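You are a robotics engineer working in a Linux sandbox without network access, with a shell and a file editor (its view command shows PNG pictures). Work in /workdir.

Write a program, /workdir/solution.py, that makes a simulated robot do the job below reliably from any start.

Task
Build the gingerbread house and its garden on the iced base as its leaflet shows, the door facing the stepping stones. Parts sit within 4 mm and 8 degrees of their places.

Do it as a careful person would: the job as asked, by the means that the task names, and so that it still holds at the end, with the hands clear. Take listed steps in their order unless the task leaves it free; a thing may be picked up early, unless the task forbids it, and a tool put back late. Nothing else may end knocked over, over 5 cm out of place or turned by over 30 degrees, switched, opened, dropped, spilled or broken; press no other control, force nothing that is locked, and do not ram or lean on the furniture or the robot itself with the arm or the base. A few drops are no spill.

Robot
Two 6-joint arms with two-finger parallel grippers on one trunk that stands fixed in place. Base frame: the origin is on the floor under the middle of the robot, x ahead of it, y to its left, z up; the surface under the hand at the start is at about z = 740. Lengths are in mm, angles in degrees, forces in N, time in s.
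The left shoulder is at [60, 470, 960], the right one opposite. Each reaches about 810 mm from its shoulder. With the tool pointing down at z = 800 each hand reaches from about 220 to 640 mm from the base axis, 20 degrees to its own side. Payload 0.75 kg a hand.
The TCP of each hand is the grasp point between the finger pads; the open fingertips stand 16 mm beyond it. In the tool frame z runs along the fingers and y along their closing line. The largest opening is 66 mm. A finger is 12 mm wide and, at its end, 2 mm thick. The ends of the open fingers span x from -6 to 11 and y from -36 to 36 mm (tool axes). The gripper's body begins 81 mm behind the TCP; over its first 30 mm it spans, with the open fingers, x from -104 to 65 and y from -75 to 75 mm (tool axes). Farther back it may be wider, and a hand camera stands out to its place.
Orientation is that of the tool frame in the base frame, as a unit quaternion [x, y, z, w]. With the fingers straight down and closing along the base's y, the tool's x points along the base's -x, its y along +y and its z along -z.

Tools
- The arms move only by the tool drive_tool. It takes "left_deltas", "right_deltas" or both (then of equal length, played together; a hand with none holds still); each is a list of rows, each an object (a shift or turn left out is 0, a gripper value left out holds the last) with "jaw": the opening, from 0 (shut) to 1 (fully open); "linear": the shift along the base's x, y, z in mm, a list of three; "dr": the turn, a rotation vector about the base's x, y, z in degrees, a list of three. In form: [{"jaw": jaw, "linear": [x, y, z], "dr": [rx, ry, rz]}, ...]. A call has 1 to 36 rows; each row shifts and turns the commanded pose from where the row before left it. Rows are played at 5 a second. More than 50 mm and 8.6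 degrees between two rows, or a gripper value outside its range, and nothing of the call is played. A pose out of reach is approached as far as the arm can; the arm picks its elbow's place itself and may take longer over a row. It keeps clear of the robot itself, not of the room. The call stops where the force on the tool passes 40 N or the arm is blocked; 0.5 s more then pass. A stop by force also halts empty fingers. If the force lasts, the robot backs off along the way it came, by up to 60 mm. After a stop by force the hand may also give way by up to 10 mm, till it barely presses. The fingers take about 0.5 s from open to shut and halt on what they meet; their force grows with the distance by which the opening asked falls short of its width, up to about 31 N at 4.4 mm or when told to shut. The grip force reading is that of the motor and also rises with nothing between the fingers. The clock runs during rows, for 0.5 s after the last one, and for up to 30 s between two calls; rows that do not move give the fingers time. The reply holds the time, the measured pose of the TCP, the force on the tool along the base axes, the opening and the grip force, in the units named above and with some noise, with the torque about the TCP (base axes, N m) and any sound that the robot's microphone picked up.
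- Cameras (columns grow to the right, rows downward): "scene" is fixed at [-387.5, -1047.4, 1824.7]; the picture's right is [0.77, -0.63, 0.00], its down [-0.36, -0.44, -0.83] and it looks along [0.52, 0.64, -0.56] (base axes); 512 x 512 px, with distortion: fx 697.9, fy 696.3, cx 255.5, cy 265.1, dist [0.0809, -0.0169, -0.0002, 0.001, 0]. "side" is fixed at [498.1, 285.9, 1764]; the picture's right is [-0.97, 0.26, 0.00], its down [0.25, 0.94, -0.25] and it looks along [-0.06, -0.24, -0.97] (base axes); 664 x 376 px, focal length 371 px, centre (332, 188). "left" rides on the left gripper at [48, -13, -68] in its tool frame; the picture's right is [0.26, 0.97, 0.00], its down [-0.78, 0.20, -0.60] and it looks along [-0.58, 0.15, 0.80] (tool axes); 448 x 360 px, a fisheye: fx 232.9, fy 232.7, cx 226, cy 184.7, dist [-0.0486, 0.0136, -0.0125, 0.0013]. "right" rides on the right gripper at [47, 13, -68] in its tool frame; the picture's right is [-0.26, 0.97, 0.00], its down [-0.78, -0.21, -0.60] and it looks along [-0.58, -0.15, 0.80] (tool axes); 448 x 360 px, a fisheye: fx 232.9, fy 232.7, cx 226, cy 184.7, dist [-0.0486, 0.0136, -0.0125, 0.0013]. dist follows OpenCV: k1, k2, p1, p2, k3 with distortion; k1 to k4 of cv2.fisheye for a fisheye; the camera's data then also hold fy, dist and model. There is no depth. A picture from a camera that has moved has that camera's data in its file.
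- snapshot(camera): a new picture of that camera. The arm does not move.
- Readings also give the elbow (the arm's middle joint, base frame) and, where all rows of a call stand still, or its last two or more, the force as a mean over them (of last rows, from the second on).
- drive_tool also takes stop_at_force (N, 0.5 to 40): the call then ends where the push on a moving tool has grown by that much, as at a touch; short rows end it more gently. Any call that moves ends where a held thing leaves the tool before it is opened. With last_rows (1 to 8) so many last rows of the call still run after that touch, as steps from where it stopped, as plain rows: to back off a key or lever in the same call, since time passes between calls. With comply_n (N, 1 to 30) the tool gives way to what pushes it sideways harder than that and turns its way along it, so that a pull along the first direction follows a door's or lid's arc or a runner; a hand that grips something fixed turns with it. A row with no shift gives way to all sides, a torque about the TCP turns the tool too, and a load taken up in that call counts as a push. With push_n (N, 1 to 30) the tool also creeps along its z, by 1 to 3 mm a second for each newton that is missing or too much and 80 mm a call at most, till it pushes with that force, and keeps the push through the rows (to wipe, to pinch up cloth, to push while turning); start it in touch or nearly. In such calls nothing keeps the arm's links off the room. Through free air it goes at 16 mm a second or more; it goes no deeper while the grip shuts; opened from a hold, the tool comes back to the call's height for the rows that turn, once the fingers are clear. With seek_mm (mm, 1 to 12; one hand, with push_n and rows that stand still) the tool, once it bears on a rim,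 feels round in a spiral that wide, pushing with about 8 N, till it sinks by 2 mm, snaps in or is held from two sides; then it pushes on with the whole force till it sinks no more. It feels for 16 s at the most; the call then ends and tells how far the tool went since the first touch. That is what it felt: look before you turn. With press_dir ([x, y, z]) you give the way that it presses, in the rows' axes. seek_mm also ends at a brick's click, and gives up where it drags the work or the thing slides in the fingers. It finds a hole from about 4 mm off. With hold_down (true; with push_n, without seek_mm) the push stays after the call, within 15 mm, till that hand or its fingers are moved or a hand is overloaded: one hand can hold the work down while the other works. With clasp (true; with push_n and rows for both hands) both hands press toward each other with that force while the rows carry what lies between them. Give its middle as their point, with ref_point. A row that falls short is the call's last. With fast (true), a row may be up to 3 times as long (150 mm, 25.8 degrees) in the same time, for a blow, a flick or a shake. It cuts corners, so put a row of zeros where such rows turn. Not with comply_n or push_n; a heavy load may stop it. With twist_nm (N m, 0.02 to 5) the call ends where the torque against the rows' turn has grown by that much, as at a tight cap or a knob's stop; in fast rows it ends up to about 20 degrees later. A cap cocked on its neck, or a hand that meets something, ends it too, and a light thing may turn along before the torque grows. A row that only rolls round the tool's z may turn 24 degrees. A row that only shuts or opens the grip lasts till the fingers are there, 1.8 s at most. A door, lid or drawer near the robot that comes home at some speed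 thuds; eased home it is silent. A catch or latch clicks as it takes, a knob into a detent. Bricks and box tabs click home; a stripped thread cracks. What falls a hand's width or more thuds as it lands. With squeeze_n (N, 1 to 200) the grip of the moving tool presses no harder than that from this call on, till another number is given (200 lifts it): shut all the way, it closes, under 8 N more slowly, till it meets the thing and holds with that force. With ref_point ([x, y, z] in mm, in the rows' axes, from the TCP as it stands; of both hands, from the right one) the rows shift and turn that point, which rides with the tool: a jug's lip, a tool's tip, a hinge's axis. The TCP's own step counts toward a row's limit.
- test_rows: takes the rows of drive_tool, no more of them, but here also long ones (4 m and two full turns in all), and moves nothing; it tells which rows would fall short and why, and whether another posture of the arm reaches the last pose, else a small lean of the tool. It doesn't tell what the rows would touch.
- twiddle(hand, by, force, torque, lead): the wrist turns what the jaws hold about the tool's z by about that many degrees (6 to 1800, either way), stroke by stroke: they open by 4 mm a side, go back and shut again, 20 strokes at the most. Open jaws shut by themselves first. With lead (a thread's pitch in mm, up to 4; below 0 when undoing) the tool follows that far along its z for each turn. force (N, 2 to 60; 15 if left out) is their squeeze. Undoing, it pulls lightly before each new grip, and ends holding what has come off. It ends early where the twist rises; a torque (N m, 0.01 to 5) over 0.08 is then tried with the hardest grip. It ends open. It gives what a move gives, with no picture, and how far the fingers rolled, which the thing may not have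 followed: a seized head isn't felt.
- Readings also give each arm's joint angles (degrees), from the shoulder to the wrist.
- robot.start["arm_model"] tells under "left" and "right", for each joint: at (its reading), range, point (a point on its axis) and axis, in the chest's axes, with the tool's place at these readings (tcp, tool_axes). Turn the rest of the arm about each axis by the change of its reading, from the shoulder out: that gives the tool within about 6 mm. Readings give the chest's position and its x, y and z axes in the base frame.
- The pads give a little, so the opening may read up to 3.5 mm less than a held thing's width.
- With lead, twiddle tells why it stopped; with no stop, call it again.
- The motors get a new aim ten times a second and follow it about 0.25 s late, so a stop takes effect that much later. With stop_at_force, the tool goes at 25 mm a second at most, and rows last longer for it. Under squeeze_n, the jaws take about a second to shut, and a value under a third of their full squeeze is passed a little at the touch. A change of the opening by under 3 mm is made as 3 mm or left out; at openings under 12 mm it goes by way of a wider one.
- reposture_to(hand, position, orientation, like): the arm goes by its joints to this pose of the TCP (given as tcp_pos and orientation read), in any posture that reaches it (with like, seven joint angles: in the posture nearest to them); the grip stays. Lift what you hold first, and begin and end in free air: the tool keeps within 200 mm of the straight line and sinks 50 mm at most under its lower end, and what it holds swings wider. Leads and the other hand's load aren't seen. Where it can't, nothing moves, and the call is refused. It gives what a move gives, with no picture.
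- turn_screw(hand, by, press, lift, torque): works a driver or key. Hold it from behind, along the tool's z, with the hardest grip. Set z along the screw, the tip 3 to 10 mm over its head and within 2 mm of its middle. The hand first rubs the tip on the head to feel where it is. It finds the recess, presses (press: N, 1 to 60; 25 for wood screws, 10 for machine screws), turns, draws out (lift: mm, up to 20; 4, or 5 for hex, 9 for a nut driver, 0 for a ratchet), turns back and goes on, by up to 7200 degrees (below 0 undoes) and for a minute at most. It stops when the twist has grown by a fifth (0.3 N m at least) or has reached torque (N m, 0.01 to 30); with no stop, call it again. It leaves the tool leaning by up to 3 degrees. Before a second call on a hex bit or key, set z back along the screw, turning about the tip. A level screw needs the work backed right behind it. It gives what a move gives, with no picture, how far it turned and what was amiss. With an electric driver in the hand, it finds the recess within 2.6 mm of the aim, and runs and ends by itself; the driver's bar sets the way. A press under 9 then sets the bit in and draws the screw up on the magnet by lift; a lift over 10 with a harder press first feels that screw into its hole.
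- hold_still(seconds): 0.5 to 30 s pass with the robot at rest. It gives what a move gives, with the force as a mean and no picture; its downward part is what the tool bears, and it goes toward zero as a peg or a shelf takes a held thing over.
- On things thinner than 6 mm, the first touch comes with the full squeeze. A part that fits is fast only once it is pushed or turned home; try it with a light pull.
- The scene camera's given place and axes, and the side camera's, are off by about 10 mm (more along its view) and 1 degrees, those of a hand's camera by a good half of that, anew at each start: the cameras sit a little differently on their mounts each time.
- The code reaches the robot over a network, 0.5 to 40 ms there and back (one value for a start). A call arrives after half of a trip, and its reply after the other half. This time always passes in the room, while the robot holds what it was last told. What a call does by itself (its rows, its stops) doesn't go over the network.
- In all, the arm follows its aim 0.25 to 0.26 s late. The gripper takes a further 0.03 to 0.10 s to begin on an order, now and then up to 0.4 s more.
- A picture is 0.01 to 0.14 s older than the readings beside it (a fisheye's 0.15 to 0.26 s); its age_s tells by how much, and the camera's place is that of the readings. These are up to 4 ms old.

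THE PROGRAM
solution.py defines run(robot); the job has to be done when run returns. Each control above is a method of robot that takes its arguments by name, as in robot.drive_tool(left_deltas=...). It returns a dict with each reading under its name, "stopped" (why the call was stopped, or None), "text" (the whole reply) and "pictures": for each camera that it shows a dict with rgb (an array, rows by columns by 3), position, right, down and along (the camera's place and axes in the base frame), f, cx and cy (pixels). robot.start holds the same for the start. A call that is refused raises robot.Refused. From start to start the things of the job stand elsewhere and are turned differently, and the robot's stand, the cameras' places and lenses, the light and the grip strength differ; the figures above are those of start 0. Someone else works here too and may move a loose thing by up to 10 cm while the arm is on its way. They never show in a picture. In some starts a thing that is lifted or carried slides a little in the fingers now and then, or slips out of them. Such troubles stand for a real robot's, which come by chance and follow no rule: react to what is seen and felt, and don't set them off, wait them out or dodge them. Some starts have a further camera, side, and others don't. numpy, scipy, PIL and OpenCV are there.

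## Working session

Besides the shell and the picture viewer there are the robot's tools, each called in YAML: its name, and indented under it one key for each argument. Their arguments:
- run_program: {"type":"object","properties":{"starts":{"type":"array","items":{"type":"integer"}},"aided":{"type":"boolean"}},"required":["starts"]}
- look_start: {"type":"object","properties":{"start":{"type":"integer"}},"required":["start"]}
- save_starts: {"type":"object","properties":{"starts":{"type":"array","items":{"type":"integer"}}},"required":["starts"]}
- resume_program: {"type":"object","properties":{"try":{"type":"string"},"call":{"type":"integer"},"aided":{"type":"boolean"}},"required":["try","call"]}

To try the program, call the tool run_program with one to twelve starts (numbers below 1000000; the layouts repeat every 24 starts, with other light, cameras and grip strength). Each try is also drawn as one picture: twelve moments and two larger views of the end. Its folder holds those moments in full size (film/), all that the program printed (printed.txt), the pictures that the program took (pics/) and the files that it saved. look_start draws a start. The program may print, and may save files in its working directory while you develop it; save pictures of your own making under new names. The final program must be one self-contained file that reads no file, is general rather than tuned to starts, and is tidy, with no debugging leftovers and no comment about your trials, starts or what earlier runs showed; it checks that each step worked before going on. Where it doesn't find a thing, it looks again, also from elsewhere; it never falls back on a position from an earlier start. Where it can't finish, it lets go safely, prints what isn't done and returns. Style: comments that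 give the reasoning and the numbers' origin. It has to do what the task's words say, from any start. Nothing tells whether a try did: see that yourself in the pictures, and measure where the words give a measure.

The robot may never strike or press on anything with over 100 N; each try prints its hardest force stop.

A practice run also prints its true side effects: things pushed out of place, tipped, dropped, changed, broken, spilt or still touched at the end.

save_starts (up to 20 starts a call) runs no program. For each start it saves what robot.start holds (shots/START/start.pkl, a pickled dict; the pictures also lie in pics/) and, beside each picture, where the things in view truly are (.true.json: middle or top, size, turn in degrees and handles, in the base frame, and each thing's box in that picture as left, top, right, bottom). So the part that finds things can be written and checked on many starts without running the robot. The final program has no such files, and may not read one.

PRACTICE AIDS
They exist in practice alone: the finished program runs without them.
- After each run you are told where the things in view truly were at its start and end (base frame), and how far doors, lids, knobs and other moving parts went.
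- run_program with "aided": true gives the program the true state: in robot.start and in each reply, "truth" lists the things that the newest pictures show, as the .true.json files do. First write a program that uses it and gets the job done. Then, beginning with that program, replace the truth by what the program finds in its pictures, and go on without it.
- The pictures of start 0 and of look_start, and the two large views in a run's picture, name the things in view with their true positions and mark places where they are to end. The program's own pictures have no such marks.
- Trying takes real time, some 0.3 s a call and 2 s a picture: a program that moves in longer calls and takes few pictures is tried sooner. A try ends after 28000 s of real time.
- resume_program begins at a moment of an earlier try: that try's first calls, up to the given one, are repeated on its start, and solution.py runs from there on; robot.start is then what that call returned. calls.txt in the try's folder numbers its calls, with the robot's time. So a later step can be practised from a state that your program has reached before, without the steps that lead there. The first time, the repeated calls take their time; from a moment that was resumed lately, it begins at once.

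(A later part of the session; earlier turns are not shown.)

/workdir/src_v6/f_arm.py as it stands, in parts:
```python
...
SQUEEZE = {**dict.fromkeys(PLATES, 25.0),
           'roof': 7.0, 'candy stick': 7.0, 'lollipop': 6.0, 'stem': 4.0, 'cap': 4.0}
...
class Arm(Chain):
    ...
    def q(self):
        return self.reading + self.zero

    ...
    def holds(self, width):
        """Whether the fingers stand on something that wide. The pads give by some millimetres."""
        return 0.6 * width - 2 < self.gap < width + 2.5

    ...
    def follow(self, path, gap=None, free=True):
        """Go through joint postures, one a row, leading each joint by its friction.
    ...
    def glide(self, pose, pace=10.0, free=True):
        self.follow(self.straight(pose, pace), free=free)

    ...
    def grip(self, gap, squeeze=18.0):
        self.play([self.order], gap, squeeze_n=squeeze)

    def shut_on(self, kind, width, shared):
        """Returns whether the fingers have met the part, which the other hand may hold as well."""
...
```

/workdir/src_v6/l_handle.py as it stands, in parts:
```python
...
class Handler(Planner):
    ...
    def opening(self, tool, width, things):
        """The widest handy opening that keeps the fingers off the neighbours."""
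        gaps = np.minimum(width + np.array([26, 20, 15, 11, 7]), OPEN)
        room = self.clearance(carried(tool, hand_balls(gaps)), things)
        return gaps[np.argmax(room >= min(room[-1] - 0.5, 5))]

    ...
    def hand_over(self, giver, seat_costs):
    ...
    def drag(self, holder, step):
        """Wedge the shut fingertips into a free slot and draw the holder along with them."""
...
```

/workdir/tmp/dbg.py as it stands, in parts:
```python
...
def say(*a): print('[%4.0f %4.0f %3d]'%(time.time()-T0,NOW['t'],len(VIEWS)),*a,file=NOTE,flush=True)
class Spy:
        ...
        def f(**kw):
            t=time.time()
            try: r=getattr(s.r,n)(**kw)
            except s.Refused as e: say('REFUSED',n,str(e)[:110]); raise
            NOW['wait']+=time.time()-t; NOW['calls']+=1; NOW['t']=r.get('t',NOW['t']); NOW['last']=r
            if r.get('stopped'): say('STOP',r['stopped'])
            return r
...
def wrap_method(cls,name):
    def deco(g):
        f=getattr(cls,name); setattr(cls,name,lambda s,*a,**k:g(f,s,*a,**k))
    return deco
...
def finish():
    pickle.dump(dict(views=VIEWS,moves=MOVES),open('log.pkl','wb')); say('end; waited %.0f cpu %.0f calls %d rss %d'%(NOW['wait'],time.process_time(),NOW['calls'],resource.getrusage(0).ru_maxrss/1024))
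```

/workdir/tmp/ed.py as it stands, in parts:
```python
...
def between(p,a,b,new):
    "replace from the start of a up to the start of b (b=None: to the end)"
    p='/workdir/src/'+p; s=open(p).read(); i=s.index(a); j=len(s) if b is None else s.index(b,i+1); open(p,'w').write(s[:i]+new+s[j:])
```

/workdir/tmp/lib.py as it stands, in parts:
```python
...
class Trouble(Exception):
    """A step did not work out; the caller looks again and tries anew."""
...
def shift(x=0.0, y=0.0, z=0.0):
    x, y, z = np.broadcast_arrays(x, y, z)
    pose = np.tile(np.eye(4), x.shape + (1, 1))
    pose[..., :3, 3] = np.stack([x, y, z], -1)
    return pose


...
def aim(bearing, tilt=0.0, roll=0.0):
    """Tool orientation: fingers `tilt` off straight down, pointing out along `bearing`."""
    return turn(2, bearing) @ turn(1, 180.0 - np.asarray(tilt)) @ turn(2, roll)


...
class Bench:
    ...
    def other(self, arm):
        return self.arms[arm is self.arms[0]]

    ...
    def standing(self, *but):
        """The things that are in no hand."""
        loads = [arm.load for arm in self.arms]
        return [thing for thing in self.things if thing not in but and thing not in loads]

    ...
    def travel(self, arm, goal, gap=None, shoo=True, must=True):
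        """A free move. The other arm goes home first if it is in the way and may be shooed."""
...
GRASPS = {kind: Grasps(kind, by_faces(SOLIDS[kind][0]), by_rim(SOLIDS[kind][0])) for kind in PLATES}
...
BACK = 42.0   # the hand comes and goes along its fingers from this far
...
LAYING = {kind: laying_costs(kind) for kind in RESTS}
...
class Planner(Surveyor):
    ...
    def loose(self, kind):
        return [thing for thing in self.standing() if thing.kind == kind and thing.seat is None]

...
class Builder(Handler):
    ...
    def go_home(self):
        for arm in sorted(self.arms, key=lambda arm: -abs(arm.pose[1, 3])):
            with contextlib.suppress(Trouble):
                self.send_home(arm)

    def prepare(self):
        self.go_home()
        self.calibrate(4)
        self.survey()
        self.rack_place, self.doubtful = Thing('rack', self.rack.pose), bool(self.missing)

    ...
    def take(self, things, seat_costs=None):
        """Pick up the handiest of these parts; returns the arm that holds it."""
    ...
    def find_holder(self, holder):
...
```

```bash
cd /workdir && cat src/k_plan.py
```

```text
# ---------------------------------------------------------------------------------------------
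# Planning: which hand takes a part and how, and where the holders must stand for that
# ---------------------------------------------------------------------------------------------
# Costs are in rough units of risk; an endless cost means that it cannot be done.

BACK = 42.0   # the hand comes and goes along its fingers from this far
HAND_OVER, RELAY = 6.0, 9.0
# The heights over its seat at which a part can catch on something: the rim of a slot or hole,
# the walls' top and the ends of the two notches, the footed tree's tips and the end of its slit,
# the stem's pin. A roof and the candy stick are just laid on.
GATES = {kind: [SLOT_DEPTH] for kind in RESTS}
GATES.update({'window gable': [51, 27.7, 23], 'door gable': [51, 27.7, 23],
              'pointed tree': [58, 29], 'stem': [HOLE_DEPTH], 'lollipop': [HOLE_DEPTH, 10],
              'cap': [8], 'roof': [], 'candy stick': []})
ENTRY = {kind: max(gates, default=5) for kind, gates in GATES.items()}
FOOT = {'wall': 54, 'footed tree': 15, 'fence': 25}   # half the length that goes into a slot
# What rests on a part of each kind.
BEARS = {'wall': ('window gable', 'door gable'), 'window gable': ('roof',), 'door gable': ('roof',),
         'roof': ('candy stick',), 'footed tree': ('pointed tree',), 'stem': ('cap',)}


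def entry_tilt(kind):
    """The tilt that lifts one end of a plate's foot 8 mm over the other; 0 if it has no foot."""
    return np.degrees(np.arcsin(4 / FOOT.get(kind, np.inf)))


def strain(arm, tools, rise=25.0, flattest=65.0):
    """The cost of working at tool poses, by how near the joints come to their limits."""
    costs = np.full(tools.shape[:-2], np.inf)
    steep = angle_between(tools[..., :3, 2], -Z) < flattest   # or the wrist would touch the table
    tools = tools[steep]
    slack = np.min([arm.slack(poses) for poses in
                    (tools, tools @ shift(z=-BACK), raised(tools, rise))], axis=0)
    costs[steep] = np.where(slack > 0, 7 * np.exp(-slack / 12) + 2 + 2 * tools[:, 2, 2], np.inf)
    return costs


def crowding(tools, widths, things, clearance=gap_to, least=0.3):
    """The cost of working at tool poses, by how near the slightly opened hand comes to things.

    Fingertips may all but touch what a part lies on. Farther back the hand is less well known
    and swings wider, so it keeps up to 8 mm more, also on its way in and out.
    """
    body = np.vstack([BODY + [0, 0, -back, 8] for back in (0, 25, 50)])
    fingers = hand_balls(widths + 7)[..., :-len(BODY), :]
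    fingers[..., 3] += np.clip(0.14 * (TIP_Z - 12 - fingers[..., 2]), 0, 7)
    balls = np.concatenate([carried(tools, fingers), carried(tools, body)], -2)
    gaps = clearance(balls, things) if len(tools) else np.zeros(0)
    return np.where(gaps > least, 4 * np.exp(-gaps / 2.5), np.inf)


def laying_costs(kind):
    """For each grasp: nothing if the part can be laid on the table with it, else a high cost."""
    tools = GRASPS[kind].around(RESTS[kind][0])
    lowest = carried(tools, hand_balls(GRASPS[kind].widths[:, None] + 7)) @ [0, 0, 1, -1]
    able = ((tools[..., 2, 2] < -0.62) & (lowest.min(-1) > -0.5)).any(1)
    return 30.0 * ~able + np.minimum(unseen(kind, inverse(GRASPS[kind].tools), 0.25), 8)


LAYING = {kind: laying_costs(kind) for kind in RESTS}


def best_pass(held, width, grasps, costs, able=True):
    """The cheapest grasp for the other hand that keeps clear of a hand at `held` on the part."""
    tools = grasps.around(shift())
    able = able & (angle_between(tools[..., :3, 2], held[:3, 2]) > 55)
    costs = np.where(able, costs[:, None], np.inf)
    giver = carried(held, hand_balls(width + 16))
    giver[-len(BODY):, 3] += 8
    order = np.argsort(costs, axis=None)[:min(np.isfinite(costs).sum(), 600)]
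    for batch in np.array_split(order, len(order) // 40 + 1) if len(order) else []:
        rows, columns = np.unravel_index(batch, costs.shape)
        takers = carried(tools[rows, columns], hand_balls(grasps.widths[rows] + 16))
        gaps = ball_gaps(takers, giver)
        total = np.where(gaps > 3.5, costs[rows, columns] + 4 * np.exp(-gaps / 5), np.inf)
        for best in np.argsort(total)[:np.isfinite(total).sum()]:
            tool = tools[rows[best], columns[best]]
            backed = np.array([takers[best] - BACK * tool[:, 2], takers[best] + BACK * held[:, 2]])
            if ball_gaps(backed, giver).min() > 14:   # the gap opens as either hand backs off
                return total[best], tool, grasps.widths[rows[best]]
    return np.inf, None, None


def swept(holder, step):
    """Points on a holder's rim all along a shift."""
    x, y = SOLIDS[holder.kind][0].size[:2]
    rim = along(np.array([(x, -y), (x, y), (-x, y), (-x, -y), (x, -y)]), 12)[0]
    rim = np.vstack([rim, np.transpose(grid((-x, x), (-y, y)))])
    rim = apply(holder.pose, np.insert(rim, 2, 3, axis=1))
    return rim + np.linspace(0, 1, int(norm(step) / 12) + 2)[:, None, None] * step


class Planner(Surveyor):
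    def __init__(self, robot):
        super().__init__(robot)
        self.seatings = self.ways_to_seat()

    @staticmethod
    def ways_to_seat():
        """For each part of the leaflet: its grasps, in the base's frame, that the rest leaves free."""
        built, seatings = [Thing('base', shift())], []
        for kind, seat in PARTS:
            grasps = GRASPS[kind]
            tools = grasps.around(seat)
            rows, columns = np.nonzero(tools[..., 2, 2] < -0.55)
            costs = crowding(tools[rows, columns], grasps.widths[rows], built) + grasps.costs[rows]
            costs += unseen(kind, inverse(grasps.tools[rows]), 0.25)
            keep = np.flatnonzero(costs < costs.min() + 4)
            keep = np.random.default_rng(0).permutation(keep)[:220]   # a sample tells enough
            seatings.append((rows[keep], tools[rows, columns][keep], costs[keep]))
            built.append(Thing(kind, seat))
        return seatings

    def built(self):
        """The parts that are built in, in the leaflet's order."""
        return sorted((thing for thing in self.things if thing.seat is not None),
                      key=lambda thing: [kind for kind, _ in PARTS].index(thing.kind))

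    def empty(self, seat):
        return all(norm((seat - thing.seat)[:3, 3]) > 1 for thing in self.built())

    def todo(self):
        return [(kind, seat) for kind, seat in PARTS if self.empty(seat)]

    def loose(self, kind):
        return [thing for thing in self.standing() if thing.kind == kind and thing.seat is None]

    def effort(self, arm, tools, widths, but, rise=25.0, held=False):
        """The cost for an arm to work at tool poses among all standing things but one.

        A part that is held already may have slid, and is allowed more than a plan is: if the
        fingertips land first, it drops the last 2 mm.
        """
        costs = strain(arm, tools, rise, 73.0 if held else 64.0)
        able = np.isfinite(costs)
        if able.any():
            forearms = carried(arm.links(arm.solve(tools[able]))[2], FOREARM_BALLS)
            costs[able] += np.where(self.clearance(forearms, self.standing(but)) > 10, 0, np.inf)
            costs[able] += crowding(tools[able], np.broadcast_to(widths, able.shape)[able],
                                    self.standing(but), self.clearance, -2.0 if held else 0.3)
        return costs

    def offers(self, arm, kind, pose, but=None, rise=25.0, extra=0.0):
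        """The costs, by grasp and symmetry, for an arm to hold a part at a pose."""
        grasps = GRASPS[kind]
        costs = np.outer(grasps.costs + extra, np.ones(len(SYMMETRY[kind])))
        rows = np.isfinite(costs[:, 0])
        costs[rows] += self.effort(arm, grasps.around(pose)[rows], grasps.widths[rows, None], but,
                                   rise)
        return costs

    def seat_costs(self, kind, seat):
        """For each arm, the cost of seating a part with each grasp."""
        extra = unseen(kind, inverse(GRASPS[kind].tools), 0.25)
        return {arm: self.offers(arm, kind, self.base.pose @ seat, None, ENTRY[kind] + 25, extra).min(1)
                for arm in self.arms}

    def plan_pick(self, things, seat_costs):
        """The cheapest way to get one of these parts on its way: (thing, arm, grasp, width)."""
        best = (np.inf, None)
        for thing, arm in itertools.product(things, self.arms):
            grasps, costs = GRASPS[thing.kind], self.offers(arm, thing.kind, thing.pose, thing)
            tools = grasps.around(shift())[np.arange(len(costs)), costs.argmin(1)]
            costs, passed = costs.min(1), seat_costs[self.other(arm)]
            least = min(each.min() for each in seat_costs.values())
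            totals = costs + np.minimum(seat_costs[arm], least + 25 + LAYING[thing.kind])
            for row in np.argsort(costs)[:160] if thing.kind in PLATES else []:
                if costs[row] + HAND_OVER + passed.min() >= min(totals.min(), best[0]):
                    break
                totals[row] = min(totals[row], costs[row] + HAND_OVER
                                  + best_pass(tools[row], grasps.widths[row], grasps, passed)[0])
            totals += self.whim(len(totals))
            row = totals.argmin()
            if totals[row] < best[0]:
                best = totals[row], (thing, arm, tools[row], grasps.widths[row])
        return best[1]

    def plan_seating(self, arm, pose):
        """The cost of putting the load down at a pose, and the like pose that suits its hold best."""
        poses = pose @ SYMMETRY[arm.load.kind]
        tools = poses @ inverse(arm.hold)
        costs = self.effort(arm, tools, arm.width, None, ENTRY[arm.load.kind] + 15, True)
        if norm(pose[:3, 3] - arm.load.pose[:3, 3]) < 80:   # so near, it had best not turn much
            costs += angle_between(poses[:, :3, :2].sum(-1), arm.load.pose[:3, :2].sum(-1)) / 10
        return costs.min(), poses[costs.argmin()]

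    def plan_entry(self, arm, pose):
        """The poses by which the load goes down into its seat: for each stage a list of them.

        A slot leaves 0.6 mm of play to each side, no more than the arm scatters. So a plate goes
        in with one corner first, which needs a true aim only across the slot. It then slides up
        to the slot's end and is set level, guided by the slot.
        """
        if arm.load.kind in FALL:   # as far down as the fingers stay clear
            poses = shift(z=span(-4, 3, 0.5)) @ pose
            room = gap_to(carried(poses @ inverse(arm.hold), hand_balls(arm.gap)), self.standing())
            return [[poses[np.argmax(room >= min(1.5, room[-1]))]]]
        foot = FOOT.get(arm.load.kind)
        stages = [[raised(pose, gate - 4)] for gate in GATES[arm.load.kind]]
        if foot:
            shares = np.array([1, -1, 0.5, -0.5, 0.01])
            sides, tilts = np.sign(shares), shares * entry_tilt(arm.load.kind)
            inside, at_end = (stages[0][0] @ shift(sides * (foot + gap)) @ turn(1, tilts)
                              @ shift(-sides * foot) for gap in (-2.5, 2))
            costs = self.effort(arm, inside @ inverse(arm.hold), arm.width, None)
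            best = np.argmin(np.minimum(costs, 50) - 6 * np.abs(shares))
            stages = [[inside[best]], [at_end[best], stages[0][0] @ shift(2 * sides[best])]]
        return stages + [[raised(pose, -2)]]

    def plan_pass(self, arm, seat_costs, taker_only=False):
        """The other hand's grasp on the load: one that seats it, or else lets it be passed back."""
        grasps, held, taker = GRASPS[arm.load.kind], inverse(arm.hold), self.other(arm)
        able = True
        if taker_only:   # the load stays where it is
            tools = grasps.around(arm.load.pose) @ shift(z=[0, -BACK - 15])[:, None, None]
            able = (taker.slack(tools) > 0).all(0)
            able[able] = (self.room_to_meet(arm.balls(), taker.balls(taker.solve(tools[:, able]), 22))
                          > -10).all(0)
        _, tool, width = best_pass(held, arm.width, grasps, seat_costs[taker], able)
        costs = grasps.costs.copy()
        for _ in range(40 if tool is None else 0):
            _, tool, width = best_pass(held, arm.width, grasps, costs, able)
            if tool is None or best_pass(tool, width, grasps, seat_costs[arm])[1] is not None:
                break
            like = angle_between(grasps.around(shift())[..., :3, 2], tool[:3, 2]).min(1) < 5
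            costs[like] = np.inf
        if tool is None:
            raise Trouble(f'the {arm.load.kind} cannot be passed on')
        return tool, width

    def room_to_meet(self, giving, taking):
        """What a taker's balls have to spare from the room, and either forearm from the other arm."""
        forearm = slice(-len(FOREARM_BALLS), None)
        return np.min([self.clearance(taking, self.standing()) - self.ROOMY - 5,
                       ball_gaps(taking[..., forearm, :], giving) - self.ALOOF,
                       ball_gaps(taking, giving[forearm]) - self.ALOOF], axis=0)

    def plan_meeting(self, arm, grasp, width):
        """Where a hand holds its load out for the other's grasp: low, and not over the house."""
        taker = self.other(arm)
        x, y, z, bearing, tilt, roll = grid((270, 350, 430, 510), span(-180, 180, 90), (880, 940),
                                            span(15, 105, 30), (30, 50, 70, 90), span(0, 330, 30))
        gives = shift(x, y, z) @ aim(arm.sign * bearing, tilt, roll)
        takes = gives @ arm.hold @ grasp
        slack = np.min([each.slack(poses @ shift(z=-back)) for back in (0, BACK + 15)
                        for each, poses in ((arm, gives), (taker, takes))], axis=0)
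        costs = 7 * np.exp(-slack / 12) + (z - 880) / 60
        costs += 3 * (self.base.distance(np.c_[x, y, 0 * z + TABLE + 9], 30) < 30)
        costs += np.abs(arm.solve(gives) - arm.q).max(1) / 90 + self.whim(len(gives))
        for i in np.argsort(np.where(slack > 3, costs, np.inf))[:min((slack > 3).sum(), 400)]:
            backs = shift(z=[0, -BACK - 15, -BACK - 40])
            giving = arm.balls(arm.solve(gives[i] @ backs), OPEN)
            taking = taker.balls(taker.solve(takes[i] @ backs), OPEN)
            if (self.clearance(giving, self.standing()).min() > self.ROOMY + 5
                    and self.room_to_meet(giving[0], taking).min() > 0):
                return gives[i]
        raise Trouble('the hands have nowhere to meet')

    def free_places(self, thing, arm, takers=(), lane=None):
        """Costs and poses at which a part can lie, off the lane in which a holder is to be drawn.

        Those come first that are handy for this arm and for one that is to take it up again.
        """
        things = self.standing(thing)
        rests = [moved(rest, -apply(rest, thing.middle) * [1, 1, 0]) for rest in RESTS[thing.kind]]
        x, y = grid(span(210, 700, 25), span(self.right_end + 30, self.left_end - 30, 25))
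        spots = np.c_[x, y, 0 * x + TABLE + 8]
        spots = spots[np.all([other.distance(spots) > 35 for other in things], axis=0)]
        far = np.min([norm(spots - each.shoulder) for each in takers or [arm]], axis=0)
        order = np.abs(np.maximum(far, norm(spots - arm.shoulder)) - 520) + 30 * self.whim(len(far))
        for spot, rest in itertools.product(spots[np.argsort(order)], rests):
            poses = flat(*spot[:2], span(0, 340, 20)) @ rest
            balls = carried(poses, PART_BALLS[thing.kind])
            x, y = balls[..., 0], balls[..., 1]
            inside = ((x > 205) & (y > self.right_end + 30) & (y < self.left_end - 20)).all(1)
            for pose in poses[inside & (gap_to(balls, things) > 24)]:
                if lane is None or Thing(thing.kind, pose).distance(lane, 30).min() > 26:
                    # Close by the robot, the arm has to shun its trunk.
                    yield 30 * (rest is not rests[0]) + max(280 - spot[0], 0) / 20, pose

    def plan_put_down(self, arm, seat_costs=None, lane=None):
        """A free place for the load, from where it can be taken to its seat (if costs are given)."""
        takers = [each for each in self.arms if seat_costs and np.isfinite(seat_costs[each]).any()]
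        # If the load has slid far into the hand, it has to fall the last bit.
        for fall in (0, 5, 12, 25, 45):
            offers = []
            for extra, pose in itertools.islice(self.free_places(arm.load, arm, takers, lane), 1500):
                cost, pose = self.plan_seating(arm, raised(pose, fall))
                pose = raised(pose, -fall)
                if np.isfinite(cost) and takers:
                    cost += min(self.offers(each, arm.load.kind, pose, extra=seat_costs[each]).min()
                                for each in takers)
                offers += [(cost + extra, pose)] * bool(np.isfinite(cost))
                if len(offers) > 60:
                    break
            if offers:
                return min(offers, key=lambda offer: offer[0])[1]
        raise Trouble(f'no free place for the {arm.load.kind}')

    def clearing_costs(self, thing, lane):
        """For each arm, the cost of getting a part out of a lane with each grasp."""
        costs = {}
        for arm in self.arms:
            places = itertools.islice(self.free_places(thing, arm, lane=lane), 0, 120, 4)
            able = any(np.isfinite(self.offers(arm, thing.kind, pose, thing)).any() for _, pose in places)
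            costs[arm] = LAYING[thing.kind] + 20 * (not able)
        return costs

    def rack_places(self, kind):
        """Poses in the rack's slots that are free for a plate."""
        room = 90 - SOLIDS[kind][0].size[0]
        poses = self.rack.pose @ flat(*grid(RACK_SLOTS, np.linspace(-room, room, 3)), 90, RACK_FLOOR)
        return poses[gap_to(carried(poses, PART_BALLS[kind]), self.riders(self.rack)) > 5]

    def riders(self, holder):
        """The things that stand in or lie on a holder."""
        return [thing for thing in self.standing(holder) if thing.kind in RESTS
                and holder.distance(np.r_[thing.centre[:2], TABLE + 9][None], 1)[0] <= 0
                and thing.centre[2] > TABLE + 18]

    def in_the_way(self, holder, step, others):
        """The things that a holder would come too near on a shift."""
        rim, hits = swept(holder, step), []
        for thing in others:
            gaps = thing.distance(np.vstack([rim, rim + 11 * Z]), 30).min(1)
            if gaps.min() < (min(14.0, gaps[0] - 1.5) if thing.kind not in RESTS else 22.0):
                hits.append(thing)
        return hits

    def plan_site(self, holder, costs_at, keep_off=()):
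        """The best shift for a holder. Loose parts in its way count against it."""
        x, y = grid(span(-300, 60, 20), span(-160, 160, 20))
        steps = np.c_[x, y, 0 * x]
        others = self.standing(holder, *self.riders(holder)) + list(keep_off)
        near, right, _ = swept(holder, 0 * Z)[0].min(0)
        # It stays clear of the robot's platform, of the table's end and of the work on the left.
        steps = steps[(x >= min(205 - near, 0)) & (y >= min(self.right_end - right, 0))
                      & (y <= max(self.left_end - 110 - holder.centre[1], 0))]
        hits = [self.in_the_way(holder, step, others) if norm(step) else [] for step in steps]
        able = [i for i, hit in enumerate(hits) if all(thing.kind in RESTS for thing in hit)]
        costs = costs_at(shift(*steps[able].T) @ holder.pose) + [
            RELAY * len(hits[i]) + norm(steps[i]) / 40 + 5 * (norm(steps[i]) > 0) for i in able]
        return steps[able[costs.argmin()]]

    def rack_costs(self):
        """Gives the cost, for poses of the rack, of taking its plates out. Any miss costs 100."""
        ways = []
        for thing in self.riders(self.rack):
            costs = np.repeat(GRASPS[thing.kind].costs, len(SYMMETRY[thing.kind]))
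            tools = GRASPS[thing.kind].around(thing.pose).reshape(-1, 4, 4)
            widths = np.repeat(GRASPS[thing.kind].widths, len(SYMMETRY[thing.kind]))
            steep = tools[:, 2, 2] < -0.6
            costs = costs[steep] + crowding(tools[steep], widths[steep], [self.rack])
            ways.append(inverse(self.rack.pose) @ tools[steep][costs < costs.min() + 1.5])
        return lambda poses: sum((np.minimum(strain(self.arms[0], poses[:, None] @ tools).min(1), 100)
                                  for tools in ways), np.zeros(len(poses)))

    def base_costs(self):
        """Gives the cost, for poses of the base, of building the rest. Any miss costs 100."""
        jobs, left = [], {kind: itertools.cycle(self.loose(kind) or [None]) for kind in RESTS}
        for (kind, seat), seating in zip(PARTS, self.seatings):
            if self.empty(seat):
                thing = next(left[kind])
                picks = [strain(arm, GRASPS[kind].around(thing.pose)).min(1) if thing else
                         np.zeros(len(GRASPS[kind].costs)) for arm in self.arms]
                detour = min(np.min(picks), 7) + (HAND_OVER if kind in PLATES else RELAY + 6)
                jobs.append((ENTRY[kind] + 25, seating, np.minimum(picks, detour)))

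        def costs_at(poses):
            total = np.zeros(len(poses))
            for rise, (rows, tools, costs), picks in jobs:
                tools = poses[:, None] @ tools
                room = self.clearance(carried(tools, BODY[[0, 6, 9, 12]]), []) > 8
                total += np.min([np.where(room, strain(arm, tools, rise) + costs + pick[rows], 100)
                                 for arm, pick in zip(self.arms, picks)], axis=(0, 2)).clip(0, 100)
            return total
        return costs_at

    def plan_drag(self, holder, step):
        """The arm, and the pose in a free slot, with which to drag a holder by a step."""
        slots = SLOTS if holder is self.base else [(x, 0, 8.2, 186) for x in RACK_SLOTS]
        top = SOLIDS[holder.kind][-1].half[-1, 1]
        tools = []
        for x, y, length, width in slots:
            reach = max(length, width) / 2 - 13
            place, tilt, roll = grid(np.linspace(-reach, reach, int(reach / 5) + 1),
                                     span(-45, 45, 15), (0, 180))
            tools.append(flat(x, y, 90 * (width > length), top) @ shift(place) @ aim(0, tilt, roll))
        tools = holder.pose @ np.vstack(tools)
        # Pulled off its middle, a holder swings round; pushed from behind, it swerves.
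        lever = (tools[:, :3, 3] - holder.centre) @ np.transpose([unit(step), np.cross(Z, unit(step))])
        costs = np.abs(lever[:, 1]) / 6 + np.maximum(-lever[:, 0], 0) / 12
        tools, others = tools @ fingertips(), self.standing(holder)
        costs += crowding(raised(tools, -3), np.zeros(len(tools)), others, self.clearance)
        costs += crowding(moved(tools, step), np.zeros(len(tools)),
                          self.standing(holder, *self.riders(holder)), self.clearance)
        costs = np.array([costs + strain(arm, tools) + strain(arm, moved(tools, step + 25 * unit(step)))
                          + self.whim(len(tools)) for arm in self.arms])
        if not np.isfinite(costs.min()):
            raise Trouble(f'no slot of the {holder.kind} is in reach')
        side, best = np.unravel_index(costs.argmin(), costs.shape)
        return self.arms[side], tools[best]
```

```bash
cd /workdir && cat > tmp/p.py <<'EOF'
import sys; sys.path.insert(0,'tmp')
from ed import *
between('f_arm.py','# The squeezes of two hands add up','\n\n\nclass Arm','''# The squeezes of two hands add up, and from about 55 N they crush a plate. A taker's first touch
# may come with the full squeeze whatever limit is set, so the giver eases off to this before.
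EASED = 6.0''')
between('f_arm.py','    def shut_on','\n\ndef courses','''    def shut_on(self, kind, width):
        """Returns whether the fingers have met the part."""
        gap = self.gap
        with contextlib.suppress(Trouble):   # a part that rattles between the pads stops the call
            self.grip(0, SQUEEZE[kind])
        return self.gap < gap - 2 and self.holds(width)
''')
between('l_handle.py','        tool, gap, shared = thing.pose','        for back, pace','''        tool, gap, giver = thing.pose @ grasp, arm.gap, self.other(arm)
        shared = giver.load is thing
''')
between('l_handle.py','        if blocked or not arm.shut_on','            raise Trouble(f\'the {thing.kind} was missed','''        if shared and not blocked:
            giver.grip(0, min(SQUEEZE[thing.kind], EASED))
        if blocked or not arm.shut_on(thing.kind, width):
            arm.grip(gap)
            if shared:
                giver.grip(0, SQUEEZE[thing.kind])
            arm.glide(tool @ shift(z=-BACK))
            thing.lost = not shared
''')
between('l_handle.py','        gap, other = gap or self.opening','        arm.glide(arm.pose @ shift(z=-BACK - 8), 7)','''        gap = gap or self.opening(arm.pose, arm.width, self.standing())
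        arm.follow(arm.q[None], free=False)
        arm.load = None
        arm.grip(gap)
''')
EOF
python3 tmp/p.py; sed -n 14,45p src/l_handle.py
cat > tmp/e20.py <<'EOF'
def setup(robot): pass
def rd(arm): r=NOW['last']; return '%s %.1f:%.0f'%(arm.name[0],arm.gap,arm.force)
@wrap_method(Arm,'grip')
def _(f,s,gap,squeeze=18.0):
    try: f(s,gap,squeeze)
    finally:
        o=B0[0].other(s); r=NOW['last']
        if o.load or s.load: say('GRIP',gap,squeeze,s.name[0],*['%.1f:%.0f'%(r[n+'_finger_gap'],r[n+'_grip_force']) for n in (s.name,o.name) if n+'_finger_gap' in r])
B0=[]
def run(robot):
    b=Builder(Spy(robot)); B0.append(b); b.prepare(); b.drag(b.rack,np.array([-100.,0,0])); b.find_holder(b.rack)
    for kind in ('footed tree','pointed tree','footed tree','pointed tree','fence'):
        try:
            costs=dict.fromkeys(b.arms,0*LAYING[kind]+GRASPS[kind].costs)
            arm=b.take(b.loose(kind),costs); say('GRIP took',kind,rd(arm))
            for mode in range(3):
                b.hand_over(arm,costs); arm=b.other(arm); say('GRIP passed',mode,kind,rd(arm))
            t=arm.load; b.travel(arm,shift(330,-300,800)@aim(35*arm.sign)) if arm.name=='right' else b.travel(arm,shift(280,200,830)@aim(35*arm.sign))
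            arm.load=None; arm.grip(30); b.things.remove(t); b.go_home()
        except Exception:
            say(traceback.format_exc())
            for arm in b.arms:
                if arm.load: b.things.remove(arm.load); arm.load=None; arm.grip(30)
    finish()
EOF
python3 build.py tmp/dbg.py tmp/e16.py tmp/e20.py
```

```text
        return gaps[np.argmax(room >= min(room[-1] - 0.5, 5))]

    def close_on(self, arm, thing, grasp, width):
        """Go in along the fingers, in steps too short to harm what they may land on, and shut them."""
        tool, gap, giver = thing.pose @ grasp, arm.gap, self.other(arm)
        shared = giver.load is thing
        for back, pace, within in ((BACK - 6, 10, 2.5), (25, 8, 4), (14, 8, 1.8), (0, 5, 1.4)):
            goal = tool @ shift(z=-back)
            arm.glide(goal, pace)
            arm.settle(goal, within)
            blocked = (inverse(goal) @ arm.pose)[2, 3] < -4.5
            if blocked:
                break
        if shared and not blocked:
            giver.grip(0, min(SQUEEZE[thing.kind], EASED))
        if blocked or not arm.shut_on(thing.kind, width):
            arm.grip(gap)
            if shared:
                giver.grip(0, SQUEEZE[thing.kind])
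            arm.glide(tool @ shift(z=-BACK))
            thing.lost = not shared
            raise Trouble(f'the {thing.kind} was missed')
        arm.load, arm.hold, arm.grasp, arm.width = thing, inverse(grasp), grasp, width
        thing.seat, arm.faults = None, 0

    def let_go(self, arm, gap=None):
        """Take the tension out of the arm, open, and back off along the fingers."""
        gap = gap or self.opening(arm.pose, arm.width, self.standing())
        arm.follow(arm.q[None], free=False)
        arm.load = None
        arm.grip(gap)
        arm.glide(arm.pose @ shift(z=-BACK - 8), 7)
```

run_program:
  starts: [105,124,125,128]
  aided: true

```text
start 105: the program ran to its end; ended at 982 s after 587 calls; force stops 0; side effects: none; picture: runs/035_start105/film.png
truly, at the start (base frame, mm): iced base middle [447.0, -7.0, 749.0], turned 178.0 degrees; side wall middle [533.0, 222.0, 775.0], turned -88.0 degrees; footed tree half middle [449.0, 264.0, 779.0], turned -88.0 degrees; pointed tree half middle [452.0, 174.0, 782.0], turned -88.0 degrees; side wall middle [574.0, 223.0, 775.0], turned -88.0 degrees; footed tree half middle [493.0, 175.0, 779.0], turned -88.0 degrees; pointed tree half middle [490.0, 265.0, 782.0], turned -88.0 degrees; door gable middle [656.0, 226.0, 791.0], turned -88.0 degrees; window gable middle [615.0, 224.0, 791.0], turned -88.0 degrees; chocolate fence middle [408.0, 283.0, 764.0], turned -88.0 degrees; chocolate fence middle [410.0, 218.0, 764.0], turned -88.0 degrees; chocolate fence middle [412.0, 152.0, 764.0], turned -88.0 degrees; lollipop middle [309.0, -244.0, 747.0], turned 160.0 degrees; roof panel middle [561.0, -233.0, 755.0], turned 1.0 degrees; lollipop middle [383.0, -214.0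, 747.0], turned 15.0 degrees; roof panel middle [687.0, -319.0, 755.0], turned 160.0 degrees
truly, at the end (base frame, mm): iced base middle [447.0, -7.0, 749.0], turned 178.0 degrees; side wall middle [435.0, 219.0, 775.0], turned -87.0 degrees; footed tree half middle [323.0, -256.0, 747.0], turned 124.0 degrees; pointed tree half middle [332.0, -299.0, 756.0], turned -144.0 degrees; side wall middle [476.0, 221.0, 775.0], turned -87.0 degrees; footed tree half middle [260.0, -299.0, 742.0], turned -67.0 degrees; pointed tree half middle [269.0, -313.0, 747.0], turned 146.0 degrees; door gable middle [558.0, 225.0, 791.0], turned -87.0 degrees; window gable middle [517.0, 223.0, 791.0], turned -87.0 degrees; chocolate fence middle [309.0, 279.0, 764.0], turned -88.0 degrees; chocolate fence middle [312.0, 214.0, 764.0], turned -87.0 degrees; chocolate fence middle [215.0, -374.0, 743.0], turned -157.0 degrees; lollipop middle [307.0, -240.0, 747.0], turned 166.0 degrees; roof panel middle [561.0, -233.0, 755.0], turned 1.0 degrees; lollipop middle [383.0, -214.0, 747.0], turned 15.0 degrees; roof panel middle [687.0, -319.0, 755.0], turned 160.0 degrees

start 124: the program ran to its end; ended at 968 s after 574 calls; force stops 2, the hardest at 40 N; side effects: house fence3 on the floor; house fir up2 broken; picture: runs/035_start124/film.png
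truly, at the start (base frame, mm): iced base middle [506.0, 42.0, 749.0], turned 92.0 degrees; side wall middle [536.0, 318.0, 775.0], turned -81.0 degrees; footed tree half middle [449.0, 350.0, 779.0], turned -81.0 degrees; pointed tree half middle [462.0, 261.0, 782.0], turned -81.0 degrees; side wall middle [577.0, 324.0, 775.0], turned -81.0 degrees; footed tree half middle [503.0, 267.0, 779.0], turned -81.0 degrees; pointed tree half middle [489.0, 356.0, 782.0], turned -81.0 degrees; door gable middle [658.0, 336.0, 791.0], turned -81.0 degrees; window gable middle [617.0, 330.0, 791.0], turned -81.0 degrees; chocolate fence middle [405.0, 364.0, 764.0], turned -81.0 degrees; chocolate fence middle [415.0, 299.0, 764.0], turned -81.0 degrees; chocolate fence middle [425.0, 234.0, 764.0], turned -81.0 degrees; lollipop middle [324.0, -1.0, 747.0], turned 147.0 degrees; roof panel middle [547.0, -183.0, 755.0], turned -24.0 degrees; lollipop middle [680.0, -104.0, 747.0], turned -105.0 degrees; roof panel middle [658.0, -200.0, 755.0], turned 0.0 degrees
truly, at the end (base frame, mm): iced base middle [506.0, 42.0, 749.0], turned 92.0 degrees; side wall middle [439.0, 314.0, 775.0], turned -83.0 degrees; footed tree half middle [242.0, -340.0, 742.0], turned -32.0 degrees; pointed tree half middle [388.0, -344.0, 746.0], turned -35.0 degrees; side wall middle [480.0, 319.0, 775.0], turned -83.0 degrees; footed tree half middle [336.0, -340.0, 742.0], turned -104.0 degrees; pointed tree half middle [345.0, -316.0, 760.0], turned -75.0 degrees; door gable middle [561.0, 329.0, 791.0], turned -83.0 degrees; window gable middle [520.0, 324.0, 791.0], turned -83.0 degrees; chocolate fence middle [308.0, 363.0, 764.0], turned -83.0 degrees; chocolate fence middle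 [317.0, 298.0, 764.0], turned -83.0 degrees; chocolate fence middle [297.0, -688.0, 41.0], turned 103.0 degrees; lollipop middle [324.0, -1.0, 747.0], turned 147.0 degrees; roof panel middle [547.0, -183.0, 755.0], turned -24.0 degrees; lollipop middle [680.0, -104.0, 747.0], turned -105.0 degrees; roof panel middle [658.0, -200.0, 755.0], turned 0.0 degrees

start 125: the program ran to its end; ended at 959 s after 579 calls; force stops 0; side effects: house fir low1 on the floor; house fir up1 on the floor; house fir low2 on the floor; house fir up2 on the floor; house fence3 on the floor; picture: runs/035_start125/film.png
truly, at the start (base frame, mm): iced base middle [544.0, 73.0, 749.0], turned -89.0 degrees; side wall middle [486.0, 367.0, 775.0], turned -90.0 degrees; footed tree half middle [403.0, 411.0, 779.0], turned -90.0 degrees; pointed tree half middle [404.0, 321.0, 782.0], turned -90.0 degrees; side wall middle [527.0, 367.0, 775.0], turned -90.0 degrees; footed tree half middle [445.0, 322.0, 779.0], turned -90.0 degrees; pointed tree half middle [444.0, 412.0, 782.0], turned -90.0 degrees; door gable middle [609.0, 368.0, 791.0], turned -90.0 degrees; window gable middle [568.0, 368.0, 791.0], turned -90.0 degrees; chocolate fence middle [362.0, 432.0, 764.0], turned -90.0 degrees; chocolate fence middle [363.0, 366.0, 764.0], turned -90.0 degrees; chocolate fence middle [363.0, 300.0, 764.0], turned -90.0 degrees; lollipop middle [368.0, 126.0, 747.0], turned 61.0 degrees; roof panel middle [553.0, -154.0, 755.0], turned 2.0 degrees; lollipop middle [402.0, 184.0, 747.0], turned -169.0 degrees; roof panel middle [675.0, -192.0, 755.0], turned 6.0 degrees
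truly, at the end (base frame, mm): iced base middle [544.0, 73.0, 749.0], turned -89.0 degrees; side wall middle [392.0, 366.0, 775.0], turned -89.0 degrees; footed tree half middle [267.0, -338.0, 4.0], turned -135.0 degrees; pointed tree half middle [292.0, -393.0, 6.0], turned 95.0 degrees; side wall middle [429.0, 367.0, 775.0], turned -89.0 degrees; footed tree half middle [301.0, -374.0, 2.0], turned -166.0 degrees; pointed tree half middle [153.0, -383.0, 2.0], turned 105.0 degrees; door gable middle [504.0, 369.0, 791.0], turned -89.0 degrees; window gable middle [470.0, 368.0, 791.0], turned -89.0 degrees; chocolate fence middle [264.0, 429.0, 764.0], turned -89.0 degrees; chocolate fence middle [265.0, 363.0, 764.0], turned -89.0 degrees; chocolate fence middle [207.0, -543.0, 3.0], turned 52.0 degrees; lollipop middle [368.0, 126.0, 747.0], turned 61.0 degrees; roof panel middle [553.0, -154.0, 755.0], turned 2.0 degrees; lollipop middle [402.0, 184.0, 747.0], turned -169.0 degrees; roof panel middle [675.0, -192.0, 755.0], turned 6.0 degrees

start 128: the program ran to its end; ended at 1092 s after 648 calls; force stops 0; side effects: none; picture: runs/035_start128/film.png
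truly, at the start (base frame, mm): iced base middle [552.0, -70.0, 749.0], turned -90.0 degrees; side wall middle [539.0, 187.0, 775.0], turned -89.0 degrees; footed tree half middle [456.0, 231.0, 779.0], turned -89.0 degrees; pointed tree half middle [457.0, 141.0, 782.0], turned -89.0 degrees; side wall middle [580.0, 187.0, 775.0], turned -89.0 degrees; footed tree half middle [498.0, 141.0, 779.0], turned -89.0 degrees; pointed tree half middle [497.0, 231.0, 782.0], turned -89.0 degrees; door gable middle [662.0, 189.0, 791.0], turned -89.0 degrees; window gable middle [621.0, 188.0, 791.0], turned -89.0 degrees; chocolate fence middle [415.0, 251.0, 764.0], turned -89.0 degrees; chocolate fence middle [416.0, 185.0, 764.0], turned -89.0 degrees; chocolate fence middle [417.0, 119.0, 764.0], turned -89.0 degrees; lollipop middle [568.0, -312.0, 747.0], turned 21.0 degrees; roof panel middle [334.0, -48.0, 755.0], turned 63.0 degrees; lollipop middle [336.0, -193.0, 748.0], turned -59.0 degrees; roof panel middle [675.0, -340.0, 755.0], turned 12.0 degrees
truly, at the end (base frame, mm): iced base middle [552.0, -70.0, 749.0], turned -90.0 degrees; side wall middle [439.0, 186.0, 775.0], turned -88.0 degrees; footed tree half middle [272.0, -344.0, 760.0], turned -150.0 degrees; pointed tree half middle [355.0, -279.0, 756.0], turned -148.0 degrees; side wall middle [480.0, 187.0, 775.0], turned -88.0 degrees; footed tree half middle [389.0, -227.0, 753.0], turned 32.0 degrees; pointed tree half middle [304.0, -296.0, 756.0], turned -144.0 degrees; door gable middle [555.0, 190.0, 791.0], turned -88.0 degrees; window gable middle [521.0, 189.0, 791.0], turned -88.0 degrees; chocolate fence middle [314.0, 247.0, 764.0], turned -88.0 degrees; chocolate fence middle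 [316.0, 181.0, 764.0], turned -88.0 degrees; chocolate fence middle [326.0, -347.0, 743.0], turned -107.0 degrees; lollipop middle [568.0, -312.0, 747.0], turned 21.0 degrees; roof panel middle [334.0, -48.0, 755.0], turned 63.0 degrees; lollipop middle [336.0, -193.0, 748.0], turned -59.0 degrees; roof panel middle [675.0, -340.0, 755.0], turned 12.0 degrees
```

```bash
cd /workdir && grep -E "GRIP|STOP|TROUBLE|closed" runs/035_start124/note.txt | cut -c1-170 | sed -n '38,90p'; for k in 105 125 128; do grep -E "STOP|TROUBLE" runs/035_start$k/note.txt | cut -c1-200; grep -c "GRIP passed" runs/035_start$k/note.txt; done
```

```text
[ 608  573  58] GRIP 0 25.0 r 3.7:31 4.4:6
[ 608  573  58]   closed 3.7/6 force 31.2 [ 0.5 -0.9  0.6 -0.2  0.1 -0.1]
[ 611  575  58] GRIP 22.0 18.0 l 22.2:0 3.5:31
[ 614  578  58] GRIP passed 0 footed tree r 3.7:31
[ 649  604  60] GRIP 0 6.0 r 4.4:9 20.9:0
[ 651  606  60] GRIP 0 25.0 l 4.0:23 4.4:6
[ 651  606  60]   closed 4.0/6 force 23.2 [-0.  -0.3  0.7  0.5 -0.1 -0.3]
[ 654  608  60] GRIP 22.0 18.0 r 22.2:0 4.0:24
[ 657  611  60] GRIP passed 1 footed tree l 4.0:23
[ 698  640  62] GRIP 0 6.0 l 4.4:7 21.8:0
[ 700  641  62] GRIP 0 25.0 r 3.7:28 4.2:7
[ 700  641  62]   closed 3.7/6 force 28.1 [ 1.2  1.  -1.  -0.1 -0.1  0.4]
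[ 703  643  62] GRIP 22.0 18.0 l 22.2:0 3.7:28
[ 707  646  62] GRIP passed 2 footed tree r 3.7:28
[ 719  653  62] STOP stopped in row 32 (right hand): the force on the tool passed its limit at 40 N (the readings are from after the stop); the commanded pose is now the 
[ 747  681  65]   closed 4.6/6 force 30.7 [ 0.1 -0.3 -0.   0.  -0.   0. ]
[ 752  684  66] GRIP took pointed tree l 4.6:31
[ 793  714  68] GRIP 0 6.0 l 5.3:8 21.8:0
[ 795  715  68] GRIP 0 25.0 r 4.2:28 4.8:7
[ 795  715  68]   closed 4.2/6 force 27.8 [-1.8 -0.2  0.8  0.  -0.  -0.3]
[ 798  717  68] GRIP 22.0 18.0 l 22.0:0 4.4:28
[ 802  720  68] GRIP passed 0 pointed tree r 4.2:28
[ 846  754  70] GRIP 0 6.0 r 4.8:8 23.8:0
[ 848  755  70] GRIP 0 25.0 l 4.4:31 4.6:7
[ 848  755  70]   closed 4.4/6 force 31.1 [-0.5  0.   2.  -0.1  0.   0.2]
[ 851  758  70] GRIP 22.0 18.0 r 21.6:0 4.2:31
[ 854  760  70] GRIP passed 1 pointed tree l 4.4:31
[ 902  798  72] GRIP 0 6.0 l 4.8:8 22.0:0
[ 904  799  72] GRIP 0 25.0 r 4.2:26 4.6:8
[ 904  799  72]   closed 4.2/6 force 25.9 [-0.8 -0.4  0.7  0.   0.2 -0. ]
[ 906  801  72] GRIP 22.0 18.0 l 21.6:0 4.2:26
[ 909  804  72] GRIP passed 2 pointed tree r 4.2:26
[ 939  836  74]   closed 4.8/6 force 30.9 [ 0.8 -0.8  0.6  0.3  0.1  0.3]
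[ 943  839  75] GRIP took fence l 4.8:31
[ 977  870  77] GRIP 0 6.0 l 5.3:8 20.9:0
[ 978  871  77] GRIP 0 25.0 r 5.1:26 5.5:8
[ 978  871  77]   closed 5.1/6 force 26.0 [-0.4  1.1 -0.2 -0.2 -0.   0.2]
[ 981  873  77] GRIP 22.0 18.0 l 22.4:0 4.8:26
[ 984  876  77] GRIP passed 0 fence r 5.1:26
[1025  911  79] GRIP 0 6.0 r 5.5:7 20.9:0
[1026  912  79] GRIP 0 25.0 l 5.3:26 5.5:8
[1026  912  79]   closed 5.3/6 force 26.4 [ 0.5  0.1 -0.6 -0.3 -0.2 -0.2]
[1028  914  79] GRIP 22.0 18.0 r 22.4:0 5.3:27
[1031  917  79] GRIP passed 1 fence l 5.3:26
[1068  953  81] GRIP 0 6.0 l 5.7:8 20.9:0
[1069  954  81] GRIP 0 25.0 r 4.8:23 5.7:8
[1069  954  81]   closed 4.8/6 force 22.7 [-0.8 -1.2 -1.2 -0.2  0.   0.4]
[1071  956  81] GRIP 22.0 18.0 l 21.6:0 4.8:23
[1074  959  81] GRIP passed 2 fence r 4.8:23
[1085  966  81] STOP stopped in row 26 (right hand): the force on the tool passed its limit at 40 N (the readings are from after the stop); the commanded pose is now the 
15
15
15
```

```bash
cd /workdir && for k in 124 125 126 127 128 129 130 131 132 133; do echo "== $k"; cut -c1-140 runs/034_start$k/printed.txt | head -14; done
```

```text
== 124
Looking again: the base is no longer where it was.
Looking again: the base is no longer where it was.
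Looking again: the right arm did not get there: stopped in row 1 (right hand): the held thing left the tool; the commanded pose is now the m
Looking again: the pointed tree was missed.
== 125
Looking again: the left arm did not get there: stopped in row 1 (left hand): the held thing left the tool; the commanded pose is now the mea
Looking again: the pointed tree was missed.
Looking again: the pointed tree was missed.
Looking again: the pointed tree was missed.
== 126
Looking again: no free place for the stem.
Looking again: no free place for the stem.
Looking again: no free place for the stem.
Looking again: no free place for the stem.
== 127
Looking again: the footed tree does not go in.
Looking again: the left arm did not get there: stopped in row 1 (left hand): the held thing left the tool; the commanded pose is now the mea
Looking again: no footed tree can be reached.
Looking again: no footed tree can be reached.
== 128
Looking again: the roof is no longer where it was.
Looking again: the right arm did not get there: stopped in row 1 (right hand): the held thing left the tool; the commanded pose is now the m
Looking again: the right arm did not get there: stopped in row 1 (right hand): the held thing left the tool; the commanded pose is now the m
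Looking again: the pointed tree was missed.
Looking again: the fence is no longer where it was.
Looking again: the fence was missed.
Looking again: the fence was missed.
The house and its garden are built.
== 129
The candy stick is not at its place.
The roof is not at its place.
Looking again: no roof can be reached.
Looking again: the door gable has been knocked.
The roof is not at its place.
Looking again: the window gable has been knocked.
Looking again: the right hand has lost its load.
== 130
Looking again: the window gable has been knocked.
Looking again: the window gable has been knocked.
Looking again: the left arm did not get there: stopped in row 1 (left hand): the held thing left the tool; the commanded pose is now the mea
Looking again: the footed tree was missed.
Looking again: the fence does not go in.
The house and its garden are built.
== 131
The candy stick is not at its place.
The roof is not at its place.
The roof is not at its place.
The window gable is not at its place.
== 132
The wall is not at its place.
Looking again: the footed tree does not go in.
Looking again: the footed tree was missed.
Looking again: the footed tree was missed.
Looking again: the footed tree was missed.
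== 133
The house and its garden are built.
```

```bash
cd /workdir && grep -n -E "TROUBLE|SEATED" runs/034_start132/note.txt | cut -c1-130
```

```text
45:[ 627  500  68] verify SEATED wall [380. 101. 779.]m0.74 n193 [-0.8  0.2 -0.7 -0.1  0.2  0.1]
63:[ 714  595  85] verify UNSEATED wall [376.  27. 778.]m0.09 n180 [ 6.  -0.2 -0.7 -1.8  0.2 -0.2]
67:[ 766  670  99] verify SEATED wall [380. 101. 779.]m0.78 n278 [-0.4  0.4 -0.7  0.2 -0.2 -0.1]
87:[ 859  741 113] verify SEATED wall [375.  17. 779.]m0.81 n191 [-0.  -0.  -0.7  0.2 -0.   0. ]
106:[ 985  813 129] verify SEATED window gable [418.  56. 803.]m0.63 n252 [-2.  -1.3  0.4 -0.6 -0.2  0.5]
125:[1085  891 146] verify SEATED door gable [337.  62. 803.]m0.76 n181 [-0.9  0.3  0.5 -0.3 -0.5 -0.4]
144:[1166  967 160] verify SEATED roof [375.  21. 834.]m0.84 n445 [-0.2 -0.7 -0.4 -0.3 -0.4 -0.1]
164:[1278 1075 174] verify SEATED roof [380.  97. 834.]m0.83 n260 [-1.4  1.  -0.6  0.3  0.1 -0.2]
177:[1352 1133 184] verify SEATED candy stick [377.  59. 858.]m0.76 n227 [ 0.2  0.8 -1.1  0.  -0.4  0.1]
256:[1754 1347 237] step TROUBLE the footed tree does not go in [('step', 2706), ('build_in', 2671), ('seat', 2440)]
260:[1848 1419 250] verify SEATED candy stick [377.  59. 858.]m0.73 n300 [ 1.   0.5 -0.6 -0.  -0.  -0.1]
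261:[1848 1419 250] verify SEATED roof [375.  22. 834.]m0.81 n670 [ 0.5 -1.3  0.1  0.  -0.1 -0.2]
262:[1849 1419 250] verify SEATED roof [380.  97. 834.]m0.86 n131 [-0.7  0.4 -0.4  0.1  0.  -0.1]
263:[1849 1419 250] verify SEATED door gable [338.  62. 803.]m0.65 n184 [-0.2 -0.4  0.2  0.   0.1 -0.3]
264:[1849 1419 250] verify SEATED window gable [417.  56. 803.]m0.64 n107 [-0.3 -0.6  0.   0.2  0.1  0.2]
265:[1849 1419 250] verify SEATED wall [380. 101. 779.]m0.55 n43 [-0.4  0.4  0.  -0.7  0.2 -0.8]
266:[1849 1419 250] verify SEATED wall [375.  17. 779.]m0.51 n50 [ 0.1 -0.6  0.1 -0.1  0.1 -0.5]
276:[1954 1482 254] hand_over TROUBLE the footed tree was missed [('hand_over', 2282), ('close_on', 2194)]
280:[2050 1546 265] verify SEATED candy stick [378.  59. 858.]m0.72 n296 [ 1.   0.7 -0.8  0.   0.2 -0.1]
281:[2050 1546 265] verify SEATED roof [375.  21. 834.]m0.81 n659 [ 0.7 -1.  -0.  -0.4  0.3 -0.1]
282:[2050 1546 265] verify SEATED roof [380.  96. 834.]m0.74 n265 [-1.1  0.2  0.3 -0.1  0.3 -0.5]
283:[2050 1546 265] verify SEATED door gable [338.  62. 803.]m0.48 n157 [-0.1 -0.6  0.3 -0.1  0.3 -0.3]
284:[2051 1546 265] verify SEATED window gable [417.  56. 803.]m0.75 n47 [-0.2 -0.4  0.4  0.6  0.1  0.2]
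287:[2081 1569 268] verify SEATED wall [380. 101. 779.]m0.24 n143 [-0.2  0.4 -2.3 -1.9  0.1 -1.5]
288:[2081 1569 268] verify SEATED wall [375.  17. 779.]m0.70 n24 [ 0.7 -0.   0.   0.1  0.4  0.1]
294:[2121 1606 270] hand_over TROUBLE the footed tree was missed [('hand_over', 2282), ('close_on', 2194)]
298:[2210 1672 281] verify SEATED candy stick [377.  59. 858.]m0.68 n232 [ 1.1  0.5 -0.8  0.   0.1 -0.2]
299:[2210 1672 281] verify SEATED roof [375.  21. 834.]m0.82 n426 [ 0.8 -1.  -0.3 -0.5  0.4 -0.1]
300:[2211 1672 281] verify SEATED roof [380.  96. 834.]m0.67 n316 [-0.7  0.4 -0.  -0.   0.4 -0.7]
301:[2211 1672 281] verify SEATED door gable [338.  62. 803.]m0.59 n191 [-0.1 -0.3  0.3  0.3 -0.  -0. ]
302:[2211 1672 281] verify SEATED window gable [417.  56. 803.]m0.47 n43 [-1.5 -0.3  0.2  1.2  0.5 -0.2]
303:[2219 1678 282] verify SEATED wall [380. 101. 779.]m0.94 n18 [-1.7 -0.  -0.   1.3  0.  -0.1]
304:[2219 1678 282] verify SEATED wall [375.  17. 779.]m0.60 n25 [ 0.   0.   0.   2.6 -0.2 -0.1]
310:[2254 1709 284] hand_over TROUBLE the footed tree was missed [('hand_over', 2282), ('close_on', 2194)]
```

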